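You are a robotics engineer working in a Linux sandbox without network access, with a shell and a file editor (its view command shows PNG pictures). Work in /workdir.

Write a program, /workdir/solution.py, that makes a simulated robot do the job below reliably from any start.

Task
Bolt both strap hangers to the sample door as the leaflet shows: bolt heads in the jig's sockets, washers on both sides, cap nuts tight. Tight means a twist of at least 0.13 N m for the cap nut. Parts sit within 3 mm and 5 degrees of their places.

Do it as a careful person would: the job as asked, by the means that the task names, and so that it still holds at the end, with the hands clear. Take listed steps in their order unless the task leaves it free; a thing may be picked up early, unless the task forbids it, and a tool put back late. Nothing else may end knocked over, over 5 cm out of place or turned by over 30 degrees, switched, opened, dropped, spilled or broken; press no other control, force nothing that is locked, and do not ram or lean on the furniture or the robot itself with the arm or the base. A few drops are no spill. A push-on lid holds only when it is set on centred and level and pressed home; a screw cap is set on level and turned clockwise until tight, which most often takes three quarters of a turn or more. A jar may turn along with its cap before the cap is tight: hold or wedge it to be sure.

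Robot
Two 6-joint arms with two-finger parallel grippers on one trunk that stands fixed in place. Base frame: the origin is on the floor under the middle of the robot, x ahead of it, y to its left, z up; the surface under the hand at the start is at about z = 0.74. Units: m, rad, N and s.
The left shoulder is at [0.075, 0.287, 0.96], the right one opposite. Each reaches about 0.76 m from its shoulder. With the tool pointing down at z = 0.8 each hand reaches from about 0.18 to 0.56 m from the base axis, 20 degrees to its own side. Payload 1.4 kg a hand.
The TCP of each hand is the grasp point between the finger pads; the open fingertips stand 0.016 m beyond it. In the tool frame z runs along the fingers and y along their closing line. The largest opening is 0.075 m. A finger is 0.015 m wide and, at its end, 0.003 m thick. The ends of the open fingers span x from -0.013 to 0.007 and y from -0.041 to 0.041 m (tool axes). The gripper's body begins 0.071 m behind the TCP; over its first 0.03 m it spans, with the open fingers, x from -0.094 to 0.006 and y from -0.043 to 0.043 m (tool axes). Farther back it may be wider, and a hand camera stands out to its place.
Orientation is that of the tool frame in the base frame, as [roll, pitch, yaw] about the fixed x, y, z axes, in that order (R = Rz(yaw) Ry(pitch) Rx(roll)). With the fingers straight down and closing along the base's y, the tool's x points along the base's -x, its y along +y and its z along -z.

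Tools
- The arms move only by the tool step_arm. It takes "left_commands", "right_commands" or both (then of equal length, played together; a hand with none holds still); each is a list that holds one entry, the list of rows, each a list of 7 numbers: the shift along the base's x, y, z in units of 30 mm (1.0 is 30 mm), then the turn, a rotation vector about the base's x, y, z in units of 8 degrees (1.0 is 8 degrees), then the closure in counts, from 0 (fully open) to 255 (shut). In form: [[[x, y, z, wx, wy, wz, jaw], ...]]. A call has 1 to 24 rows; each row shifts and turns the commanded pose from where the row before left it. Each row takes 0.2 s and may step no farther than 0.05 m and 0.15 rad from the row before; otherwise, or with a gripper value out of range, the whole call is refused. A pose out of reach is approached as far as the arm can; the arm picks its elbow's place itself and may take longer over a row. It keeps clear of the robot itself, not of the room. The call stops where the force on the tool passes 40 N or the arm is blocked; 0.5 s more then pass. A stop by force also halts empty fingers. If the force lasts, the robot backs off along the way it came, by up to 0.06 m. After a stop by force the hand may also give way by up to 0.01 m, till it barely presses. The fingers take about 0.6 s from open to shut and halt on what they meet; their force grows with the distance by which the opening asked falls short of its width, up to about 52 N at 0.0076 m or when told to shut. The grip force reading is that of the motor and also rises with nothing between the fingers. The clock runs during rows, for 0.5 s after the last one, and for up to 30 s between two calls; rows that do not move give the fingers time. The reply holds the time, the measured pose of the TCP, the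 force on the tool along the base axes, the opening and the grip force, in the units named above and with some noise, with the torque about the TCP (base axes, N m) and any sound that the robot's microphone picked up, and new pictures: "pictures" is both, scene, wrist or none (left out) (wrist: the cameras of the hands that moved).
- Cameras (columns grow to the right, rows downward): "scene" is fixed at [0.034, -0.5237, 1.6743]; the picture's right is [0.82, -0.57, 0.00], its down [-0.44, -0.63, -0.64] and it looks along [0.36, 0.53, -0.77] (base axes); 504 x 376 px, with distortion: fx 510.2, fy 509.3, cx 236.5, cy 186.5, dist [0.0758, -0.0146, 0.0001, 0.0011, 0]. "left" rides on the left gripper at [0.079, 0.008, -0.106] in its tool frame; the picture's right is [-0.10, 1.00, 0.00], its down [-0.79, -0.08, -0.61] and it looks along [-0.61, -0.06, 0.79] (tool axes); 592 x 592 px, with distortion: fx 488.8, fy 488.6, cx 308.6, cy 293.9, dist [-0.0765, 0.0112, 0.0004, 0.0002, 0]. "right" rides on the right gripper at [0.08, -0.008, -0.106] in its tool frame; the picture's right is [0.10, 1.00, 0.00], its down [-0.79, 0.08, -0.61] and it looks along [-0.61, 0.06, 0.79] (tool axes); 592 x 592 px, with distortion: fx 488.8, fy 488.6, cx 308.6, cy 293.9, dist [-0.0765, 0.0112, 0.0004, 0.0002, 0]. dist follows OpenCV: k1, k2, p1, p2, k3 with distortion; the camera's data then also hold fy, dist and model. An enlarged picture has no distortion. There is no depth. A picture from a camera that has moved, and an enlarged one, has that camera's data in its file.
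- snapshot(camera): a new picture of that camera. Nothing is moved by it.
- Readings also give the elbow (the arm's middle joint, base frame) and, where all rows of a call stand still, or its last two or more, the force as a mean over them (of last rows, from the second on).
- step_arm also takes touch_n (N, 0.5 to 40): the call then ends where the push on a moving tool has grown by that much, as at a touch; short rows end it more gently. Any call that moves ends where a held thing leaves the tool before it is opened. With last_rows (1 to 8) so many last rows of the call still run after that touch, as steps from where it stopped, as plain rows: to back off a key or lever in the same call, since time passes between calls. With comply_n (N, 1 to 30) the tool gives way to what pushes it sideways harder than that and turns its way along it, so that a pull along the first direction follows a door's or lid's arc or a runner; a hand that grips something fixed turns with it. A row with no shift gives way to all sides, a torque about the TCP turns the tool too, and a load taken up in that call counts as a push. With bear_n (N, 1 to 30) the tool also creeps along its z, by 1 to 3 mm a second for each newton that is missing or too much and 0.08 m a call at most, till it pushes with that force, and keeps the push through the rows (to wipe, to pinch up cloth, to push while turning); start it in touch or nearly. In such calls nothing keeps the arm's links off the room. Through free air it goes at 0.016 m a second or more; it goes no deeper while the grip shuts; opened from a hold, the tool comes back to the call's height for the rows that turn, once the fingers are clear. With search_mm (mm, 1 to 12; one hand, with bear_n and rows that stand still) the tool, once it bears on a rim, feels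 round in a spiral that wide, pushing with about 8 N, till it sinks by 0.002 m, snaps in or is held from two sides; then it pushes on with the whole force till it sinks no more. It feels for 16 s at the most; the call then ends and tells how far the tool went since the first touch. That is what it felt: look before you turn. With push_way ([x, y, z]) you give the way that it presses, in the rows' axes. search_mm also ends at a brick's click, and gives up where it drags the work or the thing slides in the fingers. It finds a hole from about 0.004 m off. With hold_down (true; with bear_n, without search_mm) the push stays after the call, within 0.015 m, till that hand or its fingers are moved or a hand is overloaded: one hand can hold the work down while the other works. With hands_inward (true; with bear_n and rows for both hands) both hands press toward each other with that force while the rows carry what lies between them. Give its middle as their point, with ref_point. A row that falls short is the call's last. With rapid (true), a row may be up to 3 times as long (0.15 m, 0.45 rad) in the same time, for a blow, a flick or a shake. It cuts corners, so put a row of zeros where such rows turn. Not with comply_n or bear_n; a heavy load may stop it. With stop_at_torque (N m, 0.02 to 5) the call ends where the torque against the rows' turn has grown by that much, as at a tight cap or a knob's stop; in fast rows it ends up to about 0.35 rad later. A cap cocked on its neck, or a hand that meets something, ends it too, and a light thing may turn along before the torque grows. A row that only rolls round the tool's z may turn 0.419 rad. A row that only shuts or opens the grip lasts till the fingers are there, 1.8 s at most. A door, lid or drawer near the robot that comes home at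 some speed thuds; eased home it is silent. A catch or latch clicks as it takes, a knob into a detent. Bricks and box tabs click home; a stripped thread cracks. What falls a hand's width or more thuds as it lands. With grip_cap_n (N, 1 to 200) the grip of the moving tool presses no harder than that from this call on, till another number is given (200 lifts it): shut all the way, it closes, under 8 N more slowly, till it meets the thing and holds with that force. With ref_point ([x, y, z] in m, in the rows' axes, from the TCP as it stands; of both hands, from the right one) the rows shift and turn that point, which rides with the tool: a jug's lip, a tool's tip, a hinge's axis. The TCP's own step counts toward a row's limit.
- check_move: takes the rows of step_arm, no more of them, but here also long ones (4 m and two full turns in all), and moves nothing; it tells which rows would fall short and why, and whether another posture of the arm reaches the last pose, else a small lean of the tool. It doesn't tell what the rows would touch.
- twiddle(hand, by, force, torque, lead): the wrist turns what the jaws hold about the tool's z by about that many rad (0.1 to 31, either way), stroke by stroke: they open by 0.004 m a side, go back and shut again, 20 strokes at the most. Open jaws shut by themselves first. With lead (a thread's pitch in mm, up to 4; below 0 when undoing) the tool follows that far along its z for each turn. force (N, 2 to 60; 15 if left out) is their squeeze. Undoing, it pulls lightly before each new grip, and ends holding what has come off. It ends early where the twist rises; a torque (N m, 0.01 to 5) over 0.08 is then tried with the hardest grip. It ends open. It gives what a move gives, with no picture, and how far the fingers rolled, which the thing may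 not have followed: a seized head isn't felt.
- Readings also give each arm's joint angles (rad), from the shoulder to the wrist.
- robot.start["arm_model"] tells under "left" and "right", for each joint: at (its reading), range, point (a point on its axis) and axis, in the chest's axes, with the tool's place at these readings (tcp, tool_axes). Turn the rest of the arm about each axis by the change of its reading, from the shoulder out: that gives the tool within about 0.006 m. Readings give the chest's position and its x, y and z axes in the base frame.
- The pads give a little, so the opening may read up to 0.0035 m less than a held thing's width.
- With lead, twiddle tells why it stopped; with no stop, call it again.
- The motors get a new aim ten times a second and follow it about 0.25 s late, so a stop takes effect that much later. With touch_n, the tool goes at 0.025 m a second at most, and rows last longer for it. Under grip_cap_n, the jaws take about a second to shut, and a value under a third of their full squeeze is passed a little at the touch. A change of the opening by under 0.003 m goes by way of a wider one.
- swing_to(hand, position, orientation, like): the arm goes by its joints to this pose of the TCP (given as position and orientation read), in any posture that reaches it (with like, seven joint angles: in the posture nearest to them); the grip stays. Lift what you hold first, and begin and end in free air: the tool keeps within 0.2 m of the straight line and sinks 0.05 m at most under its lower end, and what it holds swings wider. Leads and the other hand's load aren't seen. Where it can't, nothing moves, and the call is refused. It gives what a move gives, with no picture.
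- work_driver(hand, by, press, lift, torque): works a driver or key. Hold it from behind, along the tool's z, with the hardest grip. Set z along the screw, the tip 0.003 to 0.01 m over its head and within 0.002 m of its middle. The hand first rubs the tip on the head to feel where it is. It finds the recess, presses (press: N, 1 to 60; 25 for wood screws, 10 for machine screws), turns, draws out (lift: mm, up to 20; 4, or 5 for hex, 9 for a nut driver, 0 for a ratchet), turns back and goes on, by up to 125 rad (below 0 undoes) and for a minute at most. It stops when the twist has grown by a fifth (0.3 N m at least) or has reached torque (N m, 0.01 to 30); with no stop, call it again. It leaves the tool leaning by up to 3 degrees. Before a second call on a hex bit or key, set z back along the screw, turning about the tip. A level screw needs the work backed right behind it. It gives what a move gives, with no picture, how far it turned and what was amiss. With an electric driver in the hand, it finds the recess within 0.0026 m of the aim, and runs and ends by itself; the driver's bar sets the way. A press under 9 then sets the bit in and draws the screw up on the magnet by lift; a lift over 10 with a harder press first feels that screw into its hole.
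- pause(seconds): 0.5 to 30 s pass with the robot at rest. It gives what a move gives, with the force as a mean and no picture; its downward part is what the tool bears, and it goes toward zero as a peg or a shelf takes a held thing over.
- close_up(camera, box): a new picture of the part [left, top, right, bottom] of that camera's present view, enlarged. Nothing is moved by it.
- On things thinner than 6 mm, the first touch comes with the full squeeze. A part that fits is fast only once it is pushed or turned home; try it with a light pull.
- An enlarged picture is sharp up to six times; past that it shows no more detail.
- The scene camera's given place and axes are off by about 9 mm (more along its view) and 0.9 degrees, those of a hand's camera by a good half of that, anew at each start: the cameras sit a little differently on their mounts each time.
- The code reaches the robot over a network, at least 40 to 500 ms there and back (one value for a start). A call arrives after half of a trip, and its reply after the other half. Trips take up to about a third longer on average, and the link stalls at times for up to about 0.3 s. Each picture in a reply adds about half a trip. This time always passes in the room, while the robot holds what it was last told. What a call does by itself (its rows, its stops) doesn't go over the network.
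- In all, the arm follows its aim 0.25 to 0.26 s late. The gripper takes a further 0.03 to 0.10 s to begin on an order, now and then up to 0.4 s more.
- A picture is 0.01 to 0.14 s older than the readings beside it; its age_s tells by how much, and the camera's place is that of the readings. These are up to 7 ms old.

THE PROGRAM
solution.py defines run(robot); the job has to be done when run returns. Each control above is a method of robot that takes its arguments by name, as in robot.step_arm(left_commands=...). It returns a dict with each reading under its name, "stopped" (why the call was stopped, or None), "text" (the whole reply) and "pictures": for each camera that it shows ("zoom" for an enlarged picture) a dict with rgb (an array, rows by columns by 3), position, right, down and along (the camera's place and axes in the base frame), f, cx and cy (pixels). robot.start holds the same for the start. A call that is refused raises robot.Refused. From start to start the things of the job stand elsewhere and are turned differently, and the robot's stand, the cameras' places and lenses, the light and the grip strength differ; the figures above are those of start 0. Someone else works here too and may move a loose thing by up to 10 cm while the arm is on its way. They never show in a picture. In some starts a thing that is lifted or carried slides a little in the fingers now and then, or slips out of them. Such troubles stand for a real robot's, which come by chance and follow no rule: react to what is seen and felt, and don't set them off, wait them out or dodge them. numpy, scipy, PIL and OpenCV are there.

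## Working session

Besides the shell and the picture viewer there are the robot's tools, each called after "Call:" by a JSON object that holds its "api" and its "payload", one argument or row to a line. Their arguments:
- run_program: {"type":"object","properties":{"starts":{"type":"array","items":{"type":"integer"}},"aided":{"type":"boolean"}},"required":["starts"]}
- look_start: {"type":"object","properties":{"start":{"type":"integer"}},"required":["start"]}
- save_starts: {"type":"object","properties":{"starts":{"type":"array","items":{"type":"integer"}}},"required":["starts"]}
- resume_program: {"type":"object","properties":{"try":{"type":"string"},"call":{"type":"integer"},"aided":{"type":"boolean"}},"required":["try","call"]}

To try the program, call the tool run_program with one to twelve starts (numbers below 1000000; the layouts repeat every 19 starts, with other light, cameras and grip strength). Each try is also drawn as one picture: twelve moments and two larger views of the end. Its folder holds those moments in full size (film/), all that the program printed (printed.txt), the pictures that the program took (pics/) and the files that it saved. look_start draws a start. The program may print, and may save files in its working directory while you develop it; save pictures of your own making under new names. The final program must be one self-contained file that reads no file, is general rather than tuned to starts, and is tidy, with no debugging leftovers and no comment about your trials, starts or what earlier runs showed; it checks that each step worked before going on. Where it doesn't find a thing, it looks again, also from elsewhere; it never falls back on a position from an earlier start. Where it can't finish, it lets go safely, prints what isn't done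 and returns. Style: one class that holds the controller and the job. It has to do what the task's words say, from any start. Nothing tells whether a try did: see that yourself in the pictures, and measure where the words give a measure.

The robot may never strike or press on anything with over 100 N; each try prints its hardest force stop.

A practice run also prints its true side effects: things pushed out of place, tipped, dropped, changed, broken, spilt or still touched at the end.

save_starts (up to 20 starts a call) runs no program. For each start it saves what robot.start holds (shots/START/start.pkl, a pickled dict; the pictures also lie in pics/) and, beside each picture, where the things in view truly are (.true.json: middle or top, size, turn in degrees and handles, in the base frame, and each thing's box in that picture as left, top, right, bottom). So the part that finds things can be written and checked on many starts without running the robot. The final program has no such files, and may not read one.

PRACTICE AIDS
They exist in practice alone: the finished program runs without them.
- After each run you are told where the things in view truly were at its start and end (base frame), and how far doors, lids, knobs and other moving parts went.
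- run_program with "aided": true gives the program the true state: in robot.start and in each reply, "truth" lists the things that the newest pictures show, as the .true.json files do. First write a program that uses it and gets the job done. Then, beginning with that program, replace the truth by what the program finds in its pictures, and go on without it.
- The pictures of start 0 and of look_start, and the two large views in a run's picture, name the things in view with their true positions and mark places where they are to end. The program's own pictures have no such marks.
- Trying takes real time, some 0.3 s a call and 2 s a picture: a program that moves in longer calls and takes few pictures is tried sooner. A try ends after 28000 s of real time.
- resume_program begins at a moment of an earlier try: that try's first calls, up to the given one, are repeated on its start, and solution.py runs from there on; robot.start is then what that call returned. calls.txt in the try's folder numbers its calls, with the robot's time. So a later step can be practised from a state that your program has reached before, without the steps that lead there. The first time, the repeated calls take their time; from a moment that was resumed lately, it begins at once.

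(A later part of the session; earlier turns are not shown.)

```bash
cd /workdir && cat src/d_job.py
```

```text
    # ------------------------------------------------------------ reaching

    def other(self, arm):
        return self.right if arm is self.left else self.left

    @staticmethod
    def bearing(arm, point):
        return np.arctan2(point[1] - arm.base[1, 3], point[0] - arm.base[0, 3])

    @staticmethod
    def off_trunk(arm, tool):
        return (tool @ arm.camera.mount)[0, 3] - CLEAR_OF_TRUNK

    def elbow_at(self, arm, goal):
        """How far the elbow is bent at a goal; 0 where the arm can't get there with room to spare."""
        joints = self.solve(arm, goal, np.array([self.bearing(arm, goal[:3, 3]), 0.8, 1.4, 0.3, 0, 0]))
        miss = difference(goal, self.true_chain(arm, joints)[0])
        clear = self.off_trunk(arm, goal) > 0 and (np.abs(joints) < HIGHEST - 0.05).all()
        return joints[2] if clear and norm(miss) < 0.003 else 0

    def grip_point(self, part, T=None):
        return apply(self.where(part) if T is None else T, np.array(GRIP_POINTS[part.kind]) * MM)

    @staticmethod
    def lies_flat(part):
        return part.kind == "washer" and part.on_board is None

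    def pinch_point(self, part):
        """The grip point on a part as it lies: under the axis of a fallen one, and no lower than a flat washer."""
        return self.grip_point(part) + 5 * MM * (part.pose[:3, 2] - UP) + self.lies_flat(part) * 2.5 * MM * UP

    def obstacles(self, part):
        """Points on and in all that rises around a part."""
        points = grid(self.pinch_point(part) + 3 * MM * UP, 0.17, 2.5 * MM).reshape(-1, 3)
        rise = self.heights(points, without=part) - points[:, 2]
        return np.concatenate([(points + np.outer(share * rise, UP))[rise > 0] for share in (0, 0.5, 1)])

    def room(self, part, grip, obstacles, margin=JAW_MARGIN):
        """How far the obstacles stay from a hand whose jaws close on a part."""
        points = apply(inverse(grip), obstacles)
        aside = np.abs(points[:, 1]) - GRIP_WIDTHS[part.kind] / 2
        at_finger = np.c_[points[:, 0], aside - np.clip(aside, 0, margin / 2), points[:, 2]]
        return min(clearance(points, [*HAND, CAMERA_HOUSING]), clearance(at_finger, self.left.fingers[1].solids))

    def heading(self, arm, part, T):
        """The way in which the hand leans out over a part at T: along a long one, else outward or past the trunk."""
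        if part.kind in LOADS:
            return yaw_of(T)
        outward = self.bearing(arm, T[:3, 3])
        aside = np.arccos(np.clip((T[0, 3] - CLEAR_OF_TRUNK) / CAMERA_TRAIL, 0, 1))
        if aside and part.kind in SIX_SIDED:
            aside += 30 * DEG
        return np.copysign(max(abs(outward), aside), outward)

    def elbow_for(self, arm, part, T, lean):
        """How far the elbow is bent where the hand grips a part at T, however the part's flats are turned."""
        point, heading = self.grip_point(part, T), self.heading(arm, part, T)
        turns = (-30, 0, 30) if part.kind in SIX_SIDED else (0,)
        return min(self.elbow_at(arm, grip_pose(point, heading + angle * DEG, lean)) for angle in turns)

    def lean_for(self, arm, part, T):
        """The least lean with which the arm grips a part at T with its elbow well bent."""
        for lean in np.arange(15, 49, 3):
            if self.elbow_for(arm, part, T, lean * DEG) > np.interp(lean, (27, 48), (1.1, 0.575)):
                return lean * DEG
        return np.inf

    def lean_between(self, arm, part, T):
        """A lean that serves both where a part lies and at T."""
        tipped = part.pose[2, 0] * (part.kind in LOADS)
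        lean = max(self.lean_for(arm, part, part.pose), self.lean_for(arm, part, T) + tipped)
        if lean == np.inf:
            raise LookupError(f"a {part.kind} lies out of reach")
        return lean

    def travel(self, arm, goal, height=TRAVEL_Z):
        """Up, across and down to a goal."""
        start = self.tool(arm)
        if norm(difference(goal, start)[:2]) < 25 * MM:
            self.move(arm, goal)
        else:
            self.move(arm, *[raised(T, height - T[2, 3]) for T in (start, goal) if T[2, 3] < height - 5 * MM], goal,
                      pace=0.5 if arm.load[0] else 1)

    def park(self, arm):
        if norm(difference(arm.rest, self.tool(arm))[:3]) > 0.04:
            self.travel(arm, arm.rest)

    # ------------------------------------------------------------ finding

    def survey(self):
        """Finds the jig, the board, the door and the hangers."""
        for arm in (self.left, self.right):
            self.swing(arm, arm.rest)
        wanted = [(self.board, (0.48, -0.2), 0), (self.jig, (0.55, 0.05), 0), (self.door, (0.46, 0.35), 0),
                  *[(hanger, (0.74, 0.35), np.pi / 2) for hanger in self.hangers]]
        views = [(self.right, 0.29, -0.22, 0), (self.right, 0.40, -0.03, 12), (self.left, 0.36, 0.35, 0),
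                 (self.left, 0.50, 0.38, 10), (self.left, 0.42, 0.10, -8)]
        for arm, x, y, yaw in views:
            self.park(self.other(arm))
            self.travel(arm, grip_pose((x, y, VIEW_Z), yaw * DEG, 10 * DEG))
            picture = self.photograph(arm.camera)
            self.take_bearings(picture)
            for thing, centre, heading in wanted:
                if thing.pose is None and norm(np.subtract(centre, (x + 0.15, y))) < 0.15:
                    self.find(picture, thing, centre, 0.18, heading)
        for thing, centre, heading in wanted:
            if thing.pose is None:
                self.seek(thing, np.array(centre), 0.25, heading)
        self.park(self.left)
        self.look(self.overview)

    def view(self, point, aslant=0.0):
        """Brings a hand to where its camera looks down at a point, outward or more from the side; gives the camera."""
        arm = self.left if point[1] > 0.05 else self.right
        self.park(self.other(arm))
        arm.opening, outward = WIDE_OPEN, self.bearing(arm, point)
        way = flat(yaw=outward + (aslant if outward > 0 else -aslant))[:2, 0]
        place = np.clip(point[:2] - 0.15 * way, (0.25, -0.4), (0.48, 0.38))
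        sight = point[:2] - place + CAMERA_TRAIL * way
        lean = np.interp(norm(sight), (0.1, 0.25), (-8, 10)) * DEG
        self.travel(arm, grip_pose((*place, VIEW_Z), np.arctan2(sight[1], sight[0]), lean))
        return arm.camera

    def make_out(self, picture, part, *region):
        """Like find, for a small part: each likely spot is enlarged, and what is found has to show from a side too."""
        arm, centre, width = picture.camera.holder, flat(z=CENTRES[part.kind]), 0.12 if part.kind == "bolt" else 0.09
        viewpoint = self.tool(arm)
        for _, T in apart([(score, T @ centre) for score, T in self.likely_poses(picture, part, *region)], 25 * MM, 4):
            enlarged = self.photograph(arm.camera, T[:3, 3], width)
            self.take_bearings(enlarged)
            if self.find_small(enlarged, part, T[:3, 3]):
                self.note("SIGHTED", part.pose[:3, 3] / MM, round(tilt_of(part.pose) / DEG), "%.2f" % self.found[0][0])  # DEV
                for aslant in (45 * DEG, -30 * DEG):
                    camera = self.view(T[:3, 3], aslant)
                    self.take_bearings(self.photograph(camera), [part])
                    if self.inspect(camera.holder, part, width, share_to_show(part, part.pose)):
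                        return True
                part.pose = None
                self.park(self.other(arm))
                self.travel(arm, viewpoint)
        return False

    def seek(self, thing, centre, radius, yaw, askew=0.0):
        """Looks for a thing around a centre, from as many places as it takes; after a setback, from a new one first."""
        thing.pose = thing.holder = None
        find = self.make_out if thing.kind in SMALL_PARTS else self.find
        thing.searches += askew > 0
        for aside in [*np.roll(ASIDES, min(1 - thing.searches, 0), 0), *2.5 * ASIDES[1:]]:
            picture = self.photograph(self.view(centre[:2] + aside))
            self.take_bearings(picture)
            if find(picture, thing, centre[:2] + aside / 2, radius + norm(aside) / 2, yaw, askew):
                return
        raise LookupError(f"a {thing.kind} is not to be found")

    def shows_at_place(self, part, T):
        """Looks from above for a part that was last at T, over its place: it may be down in it, or have caught."""
        picture = self.photograph(self.view(T[:3, 3]), T[:3, 3], None if part.kind in LOADS else 0.11)
        self.take_bearings(picture, [part])
        guesses = [partial(self.assume, part, at, spreads, self.jig)
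                   for spreads in (spread(1, 0.5, 1, 2), spread(3, 4, 4, 6))
                   for at in (pose(self.seat(part)[:3, 3], T[:3, :3]), T)]
        return self.best_guess(picture, [part], guesses, 40, 0.42) > 0

    def portray(self, arm, part, width):
        middle = apply(self.where(part), part.solids[-1].middle * 0.6)
        return self.photograph(arm.camera, middle, None if part.kind in LOADS else width)

    def inspect(self, arm, part, width=0.075, needed=0.4):
        picture = self.portray(arm, part, width)
        self.take_bearings(picture, [part])
        return self.match(picture, [part], needed=needed)

    def measure_flats(self, arm, part):
        """Finds how a six-sided part is turned about its axis."""
        def spin(angle):
            self.assume(part, self.where(part) @ flat(yaw=angle), spread(0.1, 0.05, 0.1, 6), part, part.holder)

        picture = self.photograph(arm.camera, apply(self.where(part), 12 * MM * UP), 0.06)
        self.take_bearings(picture, [part])
        self.best_guess(picture, [part], [partial(spin, a) for a in np.array([0, -12, 12, -24, 24]) * DEG], 25, 0.4)

    def stand_by(self, arm, part):
        """Brings the other hand to where its camera sees a part's place from the side."""
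        helper = self.other(arm)
        helper.opening = WIDE_OPEN
        if part is self.door:
            point, heading, lean = (-0.065, helper.side * 0.21, 0.10), 55 * DEG, 28 * DEG
        else:
            point, heading, lean = (-0.06, helper.side * 0.13, 0.13), 65 * DEG, 25 * DEG
        goal = self.jig.pose @ grip_pose(point, arm.side * heading, lean)
        if norm(difference(goal, self.tool(helper))[:3]) > 0.02:
            self.travel(helper, goal)
            self.look(helper.camera)
        self.watcher = helper

    def watch(self, part):
        """Looks at a part from the side, if a hand stands by for that, and tells whether it shows."""
        if not self.watcher:
            return False
        if part is self.door:
            seen = self.look(self.watcher.camera, part)
            return self.look(self.overview, part, at=apply(self.jig.pose, BOLT_TIP * UP), width=0.33) or seen
        fingers = part.holder.fingers if part.holder else []
        return self.look(self.watcher.camera, part, *fingers, at=self.grip_point(part),
                         width=0.22 if part.kind in LOADS else 0.11)

    # ------------------------------------------------------------ handling

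    def approach(self, arm, part, heading, lean, margin=JAW_MARGIN):
        """Brings the open jaws down around a part; for one that lies low, until they touch down."""
        def grip(height=0.0):
            point = self.pinch_point(part)
            return advanced(grip_pose(point, heading, lean), -height * self.sinking(arm, point))

        low = self.lies_flat(part) or tilt_of(part.pose) > 45 * DEG
        self.note("PICK", arm.name, part.kind, part.pose[:3, 3] / MM, round(heading / DEG), round(lean / DEG))  # DEV
        arm.opening, arm.stiction, self.watcher = GRIP_WIDTHS[part.kind] + margin, 0.7 * arm.stiction, None
        self.park(self.other(arm))
        self.travel(arm, raised(grip(), 40 * MM))
        self.doubt(part, spread(0.5, 0.05, 0.1, 0))
        if not self.inspect(arm, part, 0.14):
            raise RuntimeError(f"a {part.kind} is not where it was")
        if part.kind == "nut" and not is_askew(part, part.pose):
            self.measure_flats(arm, part)
            heading += wrap(yaw_of(part.pose) - heading, 60 * DEG)
        part.tries.append(grip())
        self.move(arm, grip(8 * MM))
        for _ in range(3):
            if not self.inspect(arm, part):
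                raise RuntimeError(f"a {part.kind} is not where it was")
            if not self.trim(arm, np.eye(4), grip(7 * MM), spread(1, 3.5, 2, 2)):
                break
        self.lower(arm, self.tool(arm)[2, 3] - grip()[2, 3] + low * 2 * MM)
        if not low:
            self.trim(arm, np.eye(4), grip(), spread(1.5, 2, 3, 3), 4)

    def lift(self, arm, part):
        """Shuts the jaws on a part and lifts it."""
        self.set_jaws(arm, GRIP_WIDTHS[part.kind] - (12 if part.kind in LOADS else 5) * MM, rows=5)
        self.assume(part, part.pose, spread(0.7, 0.15, 1.5, 2), part, arm)
        part.pose[1, 3] -= self.grip_point(part, part.pose)[1]
        arm.held, part.on_board = part, None
        self.check_hold(arm)
        self.move(arm, raised(self.tool(arm), 30 * MM), pace=0.25)
        self.check_hold(arm)
        part.tries = []

    def pick(self, arm, part, T):
        """Picks a part up that is to go to T."""
        self.approach(arm, part, self.heading(arm, part, part.pose), self.lean_between(arm, part, T))
        self.lift(arm, part)
        if part.kind == "bolt":
            self.measure_flats(arm, part)

    def lies_free(self, arm, part, lean):
        """Tells whether a small part that has left its place has room for the usual grip."""
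        heading = self.heading(arm, part, part.pose)
        heading += (part.kind == "nut") * wrap(yaw_of(part.pose) - heading, 60 * DEG)
        room = self.room(part, grip_pose(self.pinch_point(part), heading, lean), self.obstacles(part))
        self.note("ROOM", room / MM)  # DEV
        return room > 4 * MM and len(part.tries) < 2

    def retrieve(self, part):
        """Brings a small part that lies badly to the lay-by, by a grip that has room and has not failed before."""
        point, obstacles, options = self.pinch_point(part), self.obstacles(part), []
        if is_askew(part, part.pose):
            first, step = np.arctan2(-part.pose[1, 2], -part.pose[0, 2]), 180
        else:
            first, step = yaw_of(part.pose), 60 if part.kind == "nut" else 15
        for heading, lean in product(first + np.arange(0, 360, step) * DEG, np.arange(15, 46, 10) * DEG):
            grip = grip_pose(point, heading, lean)
            repeats = sum(norm(difference(grip, tried)[3:]) < 12 * DEG for tried in part.tries)
            slant = np.arccos(-grip[:3, 2] @ part.pose[:3, 2])
            room = self.room(part, grip, obstacles, SMALL_MARGIN)
            for arm in (self.left, self.right):
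                elbow, aside = self.elbow_at(arm, grip), abs(wrap(heading - self.bearing(arm, point)))
                score = min(room, 0.3 * self.off_trunk(arm, grip), 6 * MM) / MM + min(elbow, 1.5)
                if elbow > 0.6:
                    options.append((score - 3 * repeats - slant - aside / 2, arm, heading, lean))
< truncated lines 281-471 >
...self.trim(arm, part.pose, hover(above), tolerance * (1 + 0.2 * count), 6):
                return
        raise RuntimeError(f"a {part.kind} can't be lined up")

    def thread_on(self, arm, target, tolerance, depth):
        """Lowers the held part through the target until it has gone in; where it catches, tries anew."""
        for _ in range(5):
            self.line_up(arm, target, tolerance)
            self.lower_to(arm, target()[2, 3] - depth - 2.5 * MM)
            self.check_hold(arm)
            T = self.where(arm.held)
            self.note("sunk", difference(T, target()) / spread(1, 1, 1, 1))  # DEV
            height = T[2, 3] - target()[2, 3]
            if height < -depth:
                return
            if not self.watcher:
                # One camera tells distance poorly; the height at which the part caught tells it better.
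                sight = T[:3, 3] - self.where(arm.camera)[:3, 3]
                shift = -sight / sight[2] * np.clip(0.7 * height, -MM, MM)
                arm.held.pose = inverse(self.tool(arm)) @ shifted(T, shift)
        raise RuntimeError(f"a {arm.held.kind} does not go into its place")

    def set_down(self, arm, tolerance):
        """Lowers a part that is on the bolts to its place, in steps whose arcs stay near the plumb line."""
        part, pushes = arm.held, 0
        for _ in range(7):
            T, corners = self.where(part), part.solids[0].corners
            height = T[2, 3] - self.seat(part)[2, 3]
            room = (apply(T, corners) - apply(self.seat(part), corners))[:, 2].min()
            self.note("room", room / MM, difference(T, self.seat(part)) / spread(1, 1, 1, 1))  # DEV
            if room < (1.5 + 3 * pushes) * MM:
                return
            last = room < 8 * MM
            pushes += last
            step = room + 2 * MM if last else np.clip(room - 5 * MM, 5 * MM, 12 * MM)
            ahead = room if last else step / 2
            goal = advanced(raised(self.seat(part), height - ahead), -ahead * self.sinking(arm, T[:3, 3]))
            self.trim(arm, part.pose, goal, tolerance, 3)
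            self.lower_to(arm, T[2, 3] - step)
            self.check_hold(arm)
        raise RuntimeError(f"a {part.kind} does not go down on its bolts")

    def leave(self, arm, T, spreads, like):
        kind = arm.held.kind
        if not self.let_go(arm, T, spreads, like):
            raise RuntimeError(f"a {kind} does not show in its place")

    def fit_bolt(self, arm, bolt):
        self.take(arm, bolt, self.seat(bolt))
        yaw = self.facing(arm, self.seat(bolt), 60 * DEG)
        self.carry(arm, self.seat(bolt, SOCKET_RIM + 25 * MM, yaw))
        self.thread_on(arm, partial(self.seat, bolt, SOCKET_RIM - 0.5 * MM, yaw), spread(0.6, 2, 2, 2), 1.8 * MM)
        self.leave(arm, self.seat(bolt, yaw=yaw), spread(0.3, 0.1, 0.2, 3), self.jig)

    def fit_washer(self, arm, washer):
        self.take(arm, washer, self.on_bolt(washer, BOLT_TIP))
        yaw = self.facing(arm, self.seat(washer))
        self.carry(arm, self.on_bolt(washer, BOLT_TIP + 25 * MM, yaw), watched=washer.place[2, 3] > DOOR_TOP)
        self.thread_on(arm, partial(self.on_bolt, washer, BOLT_TIP - 1.2 * MM, yaw), spread(0.5, 2, 4, 10), 1.5 * MM)
        self.leave(arm, self.on_bolt(washer, washer.place[2, 3], yaw), spread(0.7, 0.3, 1, 0), self.bolt_for(washer))

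    def unsettle_bolts(self):
        for thing in self.things:
            if thing.kind == "bolt":
                self.doubt(thing, spread(0.1, 0.05, 0.6, 0))

    def fit_door(self, arm, door):
        self.take(arm, door, self.seat(door, BOLT_TIP))
        self.stand_by(arm, door)
        self.carry(arm, self.seat(door, BOLT_TIP + 22 * MM), 0.89)
        self.thread_on(arm, partial(self.seat, door, BOLT_TIP - 11 * MM), spread(0.9, 2.5, 1.2, 0.4), 4 * MM)
        self.set_down(arm, spread(1.2, 4, 1.5, 0.5))
        self.unsettle_bolts()
        self.leave(arm, self.seat(door), spread(1, 0.5, 0.3, 0.5), self.jig)

    def fit_hanger(self, arm, hanger):
        leans = [self.lean_for(hand, hanger, hanger.pose) for hand in (self.left, self.right)]
        if min(leans) > 37 * DEG and hanger.pose[2, 3] < TABLE_Z + 30 * MM:
            self.fetch(hanger)
        self.take(arm, hanger, self.seat(hanger, BOLT_TIP))
        self.carry(arm, self.seat(hanger, BOLT_TIP + 30 * MM), watched=True)
        self.thread_on(arm, partial(self.seat, hanger, BOLT_TIP - 1.2 * MM), spread(0.7, 2, 2, 0.8), 3 * MM)
        self.set_down(arm, spread(1.5, 4, 3, 2))
        self.unsettle_bolts()
        self.leave(arm, self.seat(hanger), spread(1, 0.5, 0.3, 1), self.jig)

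    def fit_nut(self, arm, nut):
        if nut.run is None:
            self.take(arm, nut, self.on_bolt(nut, BOLT_TIP))
            yaw = self.facing(arm, self.seat(nut)) + 30 * DEG
            self.carry(arm, self.on_bolt(nut, BOLT_TIP + 25 * MM, yaw), watched=True)
            self.start_nut(arm, nut, partial(self.on_bolt, nut, BOLT_TIP - 0.3 * MM, yaw))
        else:
            self.approach(arm, nut, self.heading(arm, nut, nut.pose), self.lean_between(arm, nut, nut.pose))
            self.stand_by(arm, nut)
        self.screw_down(arm, nut)
        self.move(arm, raised(self.tool(arm), 40 * MM), pace=0.4)
        self.doubt(nut, spread(0.3, 1, 0.2, 5))
        self.inspect(arm, nut, 0.1)
        self.watch(nut)
        self.note("RESULT nut", difference(self.where(nut), self.seat(nut))[:3] / MM)  # DEV

    def start_nut(self, arm, nut, target):
        """Sets the held nut on its bolt and turns it, until a light pull no longer lifts it off."""
        for _ in range(5):
            self.line_up(arm, target, spread(0.45, 2, 3, 10), 4 * MM)
            self.lower_to(arm, target()[2, 3] - 2.5 * MM)
            self.check_hold(arm)
            self.note("sunk", difference(self.where(nut), target()) / spread(1, 1, 1, 1))  # DEV
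            nut.run, grip = 0.0, inverse(nut.pose)
            self.follow(arm, [target() @ flat(z=-2 * MM, yaw=-60 * DEG * share) @ grip for share in eased(12)])
            self.lower(arm, -6 * MM)
            self.check_hold(arm)
            self.note("pulled", difference(self.where(nut), target()) / spread(1, 1, 1, 1))  # DEV
            if self.where(nut)[2, 3] < target()[2, 3] + 3 * MM:
                return
            nut.run = None
        raise RuntimeError("a nut does not take the thread")

    def twist(self, arm, nut, grip, angle, rate, opening, **options):
        """Turns the hand about a nut's axis, at a rate for each row; tells whether it was stopped."""
        shares = eased(int(abs(angle) / rate) + 1)
        reply = self.follow(arm, [nut.pose @ flat(yaw=angle * share) @ grip for share in shares], opening, **options)
        self.track(arm, nut, grip)
        if angle < 0: self.note("STROKE", "%.2f" % (nut.run / PITCH * 6), reply[arm.name + "_torque"], reply[arm.name + "_wrist_force"], "gap %.1f" % (arm.gap / MM), reply["stopped"], difference(self.tool(arm), nut.pose @ grip)[:3] / MM)  # DEV
        return bool(reply["stopped"])

    @staticmethod
    def on_flats(arm):
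        return 14.5 * MM < arm.gap < 18.7 * MM

    def track(self, arm, nut, grip):
        """Turns a nut's pose as the hand has turned, and down its thread if the jaws held it."""
        turned = yaw_of(inverse(nut.pose) @ self.tool(arm) @ inverse(grip))
        run = -turned * PITCH / (2 * np.pi) * self.on_flats(arm)
        sunk = min(run, max(nut.pose[2, 3] - self.seat(nut)[2, 3], 0))
        self.assume(nut, nut.pose @ flat(z=-sunk, yaw=turned), spread(0.1, 0.1, 0, 0), nut)
        nut.run += run
        if arm.gap < 14.5 * MM:
            raise RuntimeError("a nut is not on its bolt")

    def screw_down(self, arm, nut):
        """Turns a nut down, a sixth of a turn with each stroke, until it is tight."""
        def stroke():
            return wrap(yaw_of(nut.pose) - self.bearing(arm, nut.pose[:3, 3])) + 30 * DEG

        grip = grip_pose((-1.5 * MM, 0, 2.5 * MM), 0, lean_of(self.tool(arm)))
        yaw, height = heading_of(self.tool(arm)) - yaw_of(self.jig.pose), BOLT_TIP - 0.5 * MM - min(nut.run, FREE_RUN)
        self.assume(nut, self.on_bolt(nut, height, yaw), spread(0.3, 0.3, 0.2, 0), self.bolt_for(nut))
        arm.held, stiff = None, False
        for count in range(60):
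            seated = stiff or nut.run > FREE_RUN
            unsure = seated or count % 6 == 0 or not self.on_flats(arm)
            if stroke() < 25 * DEG:
                self.twist(arm, nut, grip, 60 * DEG, 11 * DEG, 32 * MM)
            if unsure:
                self.inspect(arm, nut, 0.1)
                self.watch(nut)
                self.note("NUT", count, difference(self.where(nut), self.seat(nut))[:3] / MM)  # DEV
            if seated:
                if self.tighten(arm, nut, grip, stroke()):
                    return
            elif self.twist(arm, nut, grip, -stroke(), (7 if count < 3 else 11) * DEG, 13 * MM, stop_at_torque=0.2):
                stiff = True
                self.set_jaws(arm, 32 * MM)
                self.swing(arm, arm.aim)
        raise RuntimeError("a nut does not get tight")

    def tighten(self, arm, nut, grip, stroke):
        """Turns a nut on in small steps with the hardest grip, lets go, and tells whether it is tight."""
        self.trim(arm, np.eye(4), nut.pose @ grip, spread(1, 1.2, 2, 2), 4)
        self.set_jaws(arm, 0, rows=5)
        least, twists = arm.gap, [0.0]
        for angle in np.arange(3 * DEG, stroke, 3 * DEG):
            reply = self.follow(arm, [nut.pose @ flat(yaw=short - angle) @ grip for short in (1.5 * DEG, 0)])
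            twists.append(reply[arm.name + "_torque"][2] * self.on_flats(arm))
            least = min(least, arm.gap)
            self.note("TIGHT %.0f" % (angle / DEG), "turned %.1f" % (yaw_of(inverse(nut.pose) @ self.tool(arm) @ inverse(grip)) / DEG), reply[arm.name + "_torque"], reply[arm.name + "_wrist_force"], "gap %.1f" % (arm.gap / MM))  # DEV
            if min(twists[-2:]) > TIGHT or arm.gap > least + 0.8 * MM:
                break
        self.track(arm, nut, grip)
        self.set_jaws(arm, 32 * MM)
        return max(twists) > TIGHT

    # ------------------------------------------------------------ the job

    def get_clear(self):
        """Draws both hands back from whatever they touch; one that holds no loose part opens first."""
        self.watcher = None
        for arm in (self.left, self.right):
            if not self.grips(arm) or arm.held.run is not None:
                arm.held, arm.load = None, NO_LOAD
                self.set_jaws(arm, max(arm.opening, min(arm.gap + 16 * MM, WIDE_OPEN)))
            tool = self.tool(arm)
            if tool[2, 3] < TRAVEL_Z:
                back = tool if arm.held else tool @ flat(z=-40 * MM)
                back = shifted(back, (max(8 * MM - self.off_trunk(arm, back), 0), 0, 0))
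                self.move(arm, back, raised(back, max(TRAVEL_Z - back[2, 3], 0)), pace=0.4)
            self.swing(arm, arm.aim)

    def empty_hands(self):
        """Gets both hands clear and lays down what they hold; tells whether they held anything."""
        self.get_clear()
        holders = [arm for arm in (self.left, self.right) if arm.held]
        for arm in holders:
            self.lay_down(arm)
        return bool(holders)

    def regain(self, part):
        """Finds a part again after a setback, with both hands empty."""
        T = part.last = part.last if part.pose is None else self.where(part)
        if self.empty_hands():
            return
        part.pose = part.holder = None
        if norm(difference(T, self.seat(part))[:2]) < 15 * MM and self.shows_at_place(part, T):
            return
        board = self.board.pose
        if part.on_board is not None and not self.look(self.view(board[:3, 3]), self.board):
            self.seek(self.board, board[:3, 3], 0.13, yaw_of(board))
        else:
            part.on_board = part.run = None
            self.seek(part, T[:3, 3], 0.15, yaw_of(T), 2)

    def persist(self, arm, part):
        """Fits a part, and starts over from wherever a setback has left it."""
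        fit = {"bolt": self.fit_bolt, "washer": self.fit_washer, "door": self.fit_door,
               "hanger": self.fit_hanger, "nut": self.fit_nut}[part.kind]
        for attempt in range(10):
            try:
                if attempt:
                    self.regain(part)
                if part.kind == "nut" or not self.in_place(part):
                    fit(arm, part)
                if not self.in_place(part):
                    raise RuntimeError(f"a {part.kind} is not in its place")
                part.fitted = True
                return
            except self.setbacks as setback:
                print(f"Setback: {setback}.")
                self.note("SETBACK", setback)  # DEV
        raise LookupError(f"a {part.kind} could not be fitted")

    def assign(self, kind, place):
        """The arm for a place, and the part for it: the left arm gets the small parts nearest to it."""
        arm = self.right if place[1, 3] < 0 else self.left
        parts = sorted((t for t in self.things if t.kind == kind and t.place is None),
                       key=lambda part: norm((part.pose - self.left.base)[:2, 3]))
        part = parts[0 if arm is self.left or kind in LOADS else -1]
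        part.place = place
        return arm, part

    def review(self):
        """Looks once more at the parts that hold the others down."""
        self.watcher = None
        parts = [thing for thing in self.things if thing.kind in ("door", "hanger", "nut")]
        for part in sorted(parts, key=lambda thing: -thing.place[1, 3]):
            part.fitted = self.shows_at_place(part, part.pose) and self.in_place(part)
            self.note("REVIEW", part.kind, part.fitted, difference(self.where(part), self.seat(part)) / spread(1, 1, 1, 1))  # DEV

    def work(self):
        try:
            self.survey()
            for kind, places in STEPS:
                for place in places:
                    self.persist(*self.assign(kind, place))
            self.review()
        except (LookupError, *self.setbacks) as obstacle:
            print(f"Stopped: {obstacle}.")
            self.note("GAVE UP", traceback.format_exc())  # DEV
        for retreat in (self.empty_hands, partial(self.park, self.left), partial(self.park, self.right)):
            try:
                retreat()
            except (LookupError, *self.setbacks) as obstacle:
                print(f"While drawing back: {obstacle}.")
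        missing = Counter(thing.kind for thing in self.things if thing.kind in GRIP_WIDTHS and not thing.fitted)
        if missing:
            print("Not fitted: " + ", ".join(f"{count} x {kind}" for kind, count in missing.items()) + ".")
        else:
            print("Both hangers are bolted on, and all four nuts are tight.")


def run(robot):
    HangerJob(robot).work()
```

```bash
cd /workdir && sed -n 278,475p src/d_job.py
```

```text
                score = min(room, 0.3 * self.off_trunk(arm, grip), 6 * MM) / MM + min(elbow, 1.5)
                if elbow > 0.6:
                    options.append((score - 3 * repeats - slant - aside / 2, arm, heading, lean))
        if not options:
            raise LookupError(f"a {part.kind} lies out of reach")
        _, arm, heading, lean = ranked(options)[0]
        self.note("RETRIEVE", "%.1f" % _, "room %.1f" % (self.room(part, grip_pose(point, heading, lean), obstacles, SMALL_MARGIN) / MM))  # DEV
        self.park(arm)
        self.approach(arm, part, heading, lean, SMALL_MARGIN)
        self.lift(arm, part)
        self.lay_down(arm)

    def grips(self, arm):
        return bool(arm.held) and arm.gap > GRIP_WIDTHS[arm.held.kind] - 4 * MM

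    def shows_held(self, arm, width):
        """Sees where the held part is; it may have slid in the fingers."""
        part = arm.held
        picture = self.portray(arm, part, width)
        self.take_bearings(picture)
        slides = [partial(self.doubt, part, spreads, pose(self.grip_point(part, np.eye(4))))
                  for spreads in (spread(0.05, 0.15, 0.2, 0.1), spread(0.3, 2, 1.5, 0.5), spread(0.7, 5, 4, 2))]
        seen = self.best_guess(picture, [part], slides[:1], 25, 0.68) or self.best_guess(picture, [part], slides, 60, 0.4)
        seen = self.watch(part) or seen
        weight, centre = LOADS.get(part.kind, NO_LOAD)
        arm.load = weight, apply(part.pose, centre)
        return seen

    def check_hold(self, arm, width=0.075):
        if not self.grips(arm):
            raise RuntimeError(f"a {arm.held.kind} is not in the hand")
        if not self.shows_held(arm, width):
            raise RuntimeError(f"a {arm.held.kind} does not show in the hand")

    def carry(self, arm, T, height=TRAVEL_Z, watched=False):
        self.travel(arm, T @ inverse(arm.held.pose), height)
        if watched:
            self.stand_by(arm, arm.held)
        self.check_hold(arm, 0.16)

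    def facing(self, arm, T, period=None):
        """The turn of T about its z, by whole periods if given, that has the holding hand point outward."""
        off = wrap(self.bearing(arm, T[:3, 3]) - heading_of(T @ inverse(arm.held.pose)))
        return off - wrap(off, period) if period else off

    def lower_to(self, arm, height):
        self.lower(arm, self.where(arm.held)[2, 3] - height)

    def let_go(self, arm, T, spreads, like=None):
        """Opens the hand, lifts it clear, and tells whether the part has settled at T."""
        part, arm.load = arm.held, NO_LOAD
        if part.kind in LOADS:
            self.set_jaws(arm, arm.opening)
        self.set_jaws(arm, GRIP_WIDTHS[part.kind] + 14 * MM, rows=5)
        self.assume(part, T, spreads, like)
        arm.held = None
        self.move(arm, raised(self.tool(arm), 25 * MM), pace=0.4)
        T0 = inverse(self.where(self.jig)) @ T  # DEV
        seen = [self.inspect(arm, part, 0.09), self.watch(part)]
        self.note("RESULT", part.kind, seen, difference(inverse(self.where(self.jig)) @ self.where(part), T0) / spread(1, 1, 1, 1))  # DEV
        return any(seen)

    def lay_by(self, part):
        return self.jig.pose @ LARGE_LAY_BYS.get(part.kind, LAY_BY)

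    def lay_down(self, arm):
        """Sets the held part down on a free place on the bench."""
        part, self.watcher = arm.held, None
        T = self.lay_by(part)
        self.park(self.other(arm))
        if part.kind not in LOADS:
            T = T @ flat(yaw=self.facing(arm, T))
        upright = part.kind in LOADS or 0 < lean_of(T @ inverse(part.pose)) < 54 * DEG
        if not upright:
            self.park(arm)
            T = self.next_best(arm, T)
        self.travel(arm, raised(T, 12 * MM) @ inverse(part.pose), 0.89 if part is self.door else TRAVEL_Z)
        self.shows_held(arm, 0.16)
        self.trim(arm, part.pose, raised(T, 10 * MM), spread(8, 6, 2, 10), 4)
        self.lower_to(arm, T[2, 3] - 2 * MM)
        T = shifted(T, difference(self.where(part), T)[:3] * (1, 1, 0))
        if not (self.let_go(arm, T, spread(2.5, 0.1, 0.2, 3)) and upright) or part.kind in LOADS:
            self.seek(part, T[:3, 3], 0.06, yaw_of(T))

    def next_best(self, arm, T):
        """How to set a part down at T that is held aslant: nearly upright, or lying so that it can be stood up next."""
        part = arm.held
        needed = lean_of(T @ inverse(part.pose))
        lean = np.clip(needed, -42 * DEG, 48 * DEG)
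        if abs(needed) > 58 * DEG and part.kind in SIX_SIDED:
            lean = np.clip(needed - np.copysign(92 * DEG, needed), 10 * DEG, 45 * DEG)
        sideways = lean < 0 or needed > 58 * DEG
        hand = grip_pose(T[:3, 3], self.bearing(arm, T[:3, 3]) - sideways * arm.side * np.pi / 2, lean)
        bottom = min(lowest(part.solids, hand @ part.pose), lowest(arm.fingers[0].solids, hand))
        return raised(hand @ part.pose, T[2, 3] - bottom)

    def take(self, arm, part, T):
        """Gets a part into a hand, by way of a lay-by where it lies askew, hemmed in, too far off or too near."""
        for count in range(5):
            stray = part.kind in SMALL_PARTS and part.on_board is None
            own, others = (self.lean_for(hand, part, part.pose) for hand in (arm, self.other(arm)))
            porter = self.other(arm) if own > max(37 * DEG, others) and part is not self.door else arm
            if porter is arm and own < np.inf and not is_askew(part, part.pose):
                lean = self.lean_between(arm, part, T)
                if self.elbow_for(arm, part, part.pose, lean) and (count or not stray or self.lies_free(arm, part, lean)):
                    self.pick(arm, part, T)
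                    return
            if stray:
                self.retrieve(part)
            else:
                self.pick(porter, part, self.lay_by(part))
                self.lay_down(porter)
        raise RuntimeError(f"a {part.kind} does not come to lie well")

    def fetch(self, hanger):
        """Pinches a far hanger's strap from the side, which reaches farther, and drags it near on its wheel."""
        def pinch(at, back=0.0):
            return at @ flat(y=back) @ pose(rotation=(20 * DEG, 0, 0)) @ SIDEWAYS

        def spot():
            return flat(*apply(self.where(hanger), (50 * MM, edge, 2.2 * MM)), heading + np.pi / 2)

        def sighted(back):
            if not self.look(arm.camera, hanger):
                raise RuntimeError("a hanger is not where it was")
            return pinch(raised(spot(), -2.5 * MM), back)

        arm, at = self.left, self.where(hanger)
        outward, across = self.bearing(arm, self.grip_point(hanger)), yaw_of(at) - np.pi / 2
        heading = across + np.clip(np.clip(across, outward, outward + 20 * DEG) - across, -25 * DEG, 25 * DEG)
        for edge in np.array([-5, -1, 3, 6]) * MM:
            if self.elbow_at(arm, pinch(spot())) > 0.8:
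                break
        if not self.elbow_at(arm, pinch(spot())):
            raise LookupError("a hanger lies out of reach")
        self.note("FETCH", at[:3, 3] / MM, round(across / DEG), round(heading / DEG), edge / MM, self.elbow_at(arm, pinch(spot())))  # DEV
        arm.opening, self.watcher = 24 * MM, None
        self.park(self.right)
        self.travel(arm, raised(pinch(spot(), 50 * MM), 20 * MM))
        for back, tolerance, tries in ((34 * MM, spread(3, 1.5, 2, 2), 8), (0.0, spread(4, 2, 3, 3), 3)):
            self.move(arm, sighted(back), pace=0.3)
            self.trim(arm, np.eye(4), sighted(back), tolerance, tries)
        start = spot()
        end = flat(0.54, 0.35, start[2, 3], 70 * DEG)
        laid = end @ inverse(start) @ self.where(hanger)
        self.attach(hanger, arm, inverse(start @ SIDEWAYS) @ self.where(hanger), spread(3, 0.5, 1.5, 4))
        arm.load = LOADS["hanger"][0] / 2, np.zeros(3)
        self.set_jaws(arm, 0, rows=8)
        if arm.gap < 3 * MM:
            raise RuntimeError("a hanger is not in the hand")
        self.photograph(arm.camera)  # DEV
        self.move(arm, *[pinch(at @ pose(13 * MM * UP, (0, 5 * DEG, 0))) for at in (start, end)], pace=0.35)
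        self.photograph(arm.camera)  # DEV
        self.move(arm, pinch(raised(end, 6 * MM)), pace=0.3)
        arm.load = NO_LOAD
        self.set_jaws(arm, 14 * MM)
        arm.opening = 22 * MM
        self.assume(hanger, laid, spread(8, 0.3, 0.5, 6))
        self.move(arm, pinch(end))
        self.photograph(arm.camera)  # DEV
        self.move(arm, pinch(end, 45 * MM), raised(pinch(end, 50 * MM), 40 * MM), pace=0.4)
        self.seek(hanger, laid[:3, 3], 0.05, yaw_of(laid))
        self.note("LAID", difference(self.where(hanger), laid) / spread(1, 1, 1, 1))  # DEV

    # ------------------------------------------------------------ fitting

    def seat(self, part, height=None, yaw=0.0):
        """A part's place in the jig, or a pose at another height over it."""
        return self.jig.pose @ flat(*part.place[:2, 3], part.place[2, 3] if height is None else height, yaw)

    def bolt_for(self, part):
        return min((t for t in self.things if t.kind == "bolt"), key=lambda t: norm((t.place - part.place)[:2, 3]))

    def on_bolt(self, part, height, yaw=0.0):
        """A level pose for a washer or nut on its bolt, which may lean a little."""
        point = apply(self.where(self.bolt_for(part)), (height - SOCKET_FLOOR) * UP)
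        return pose(point, self.seat(part, yaw=yaw)[:3, :3])

    def in_place(self, part):
        place = self.on_bolt(part, part.place[2, 3]) if part.kind in ("washer", "nut") else self.seat(part)
        off = difference(self.where(part), place)
        askew = norm(off[3:]) if part.kind in LOADS else tilt_of(self.where(part))
        return not part.holder and norm(off[:3]) < 3 * MM and askew < 5 * DEG

    def line_up(self, arm, target, tolerance, above=5 * MM):
        """Brings the held part to just over a target, a function that gives the part's pose there."""
        def hover(height):
            return advanced(target(), -height * self.sinking(arm, target()[:3, 3]))

        part = arm.held
        self.move(arm, hover(above + MM) @ inverse(part.pose), pace=0.5)
        for count in range(8):
            self.check_hold(arm)
            if not self.trim(arm, part.pose, hover(above), tolerance * (1 + 0.2 * count), 6):
                return
        raise RuntimeError(f"a {part.kind} can't be lined up")

    def thread_on(self, arm, target, tolerance, depth):
```

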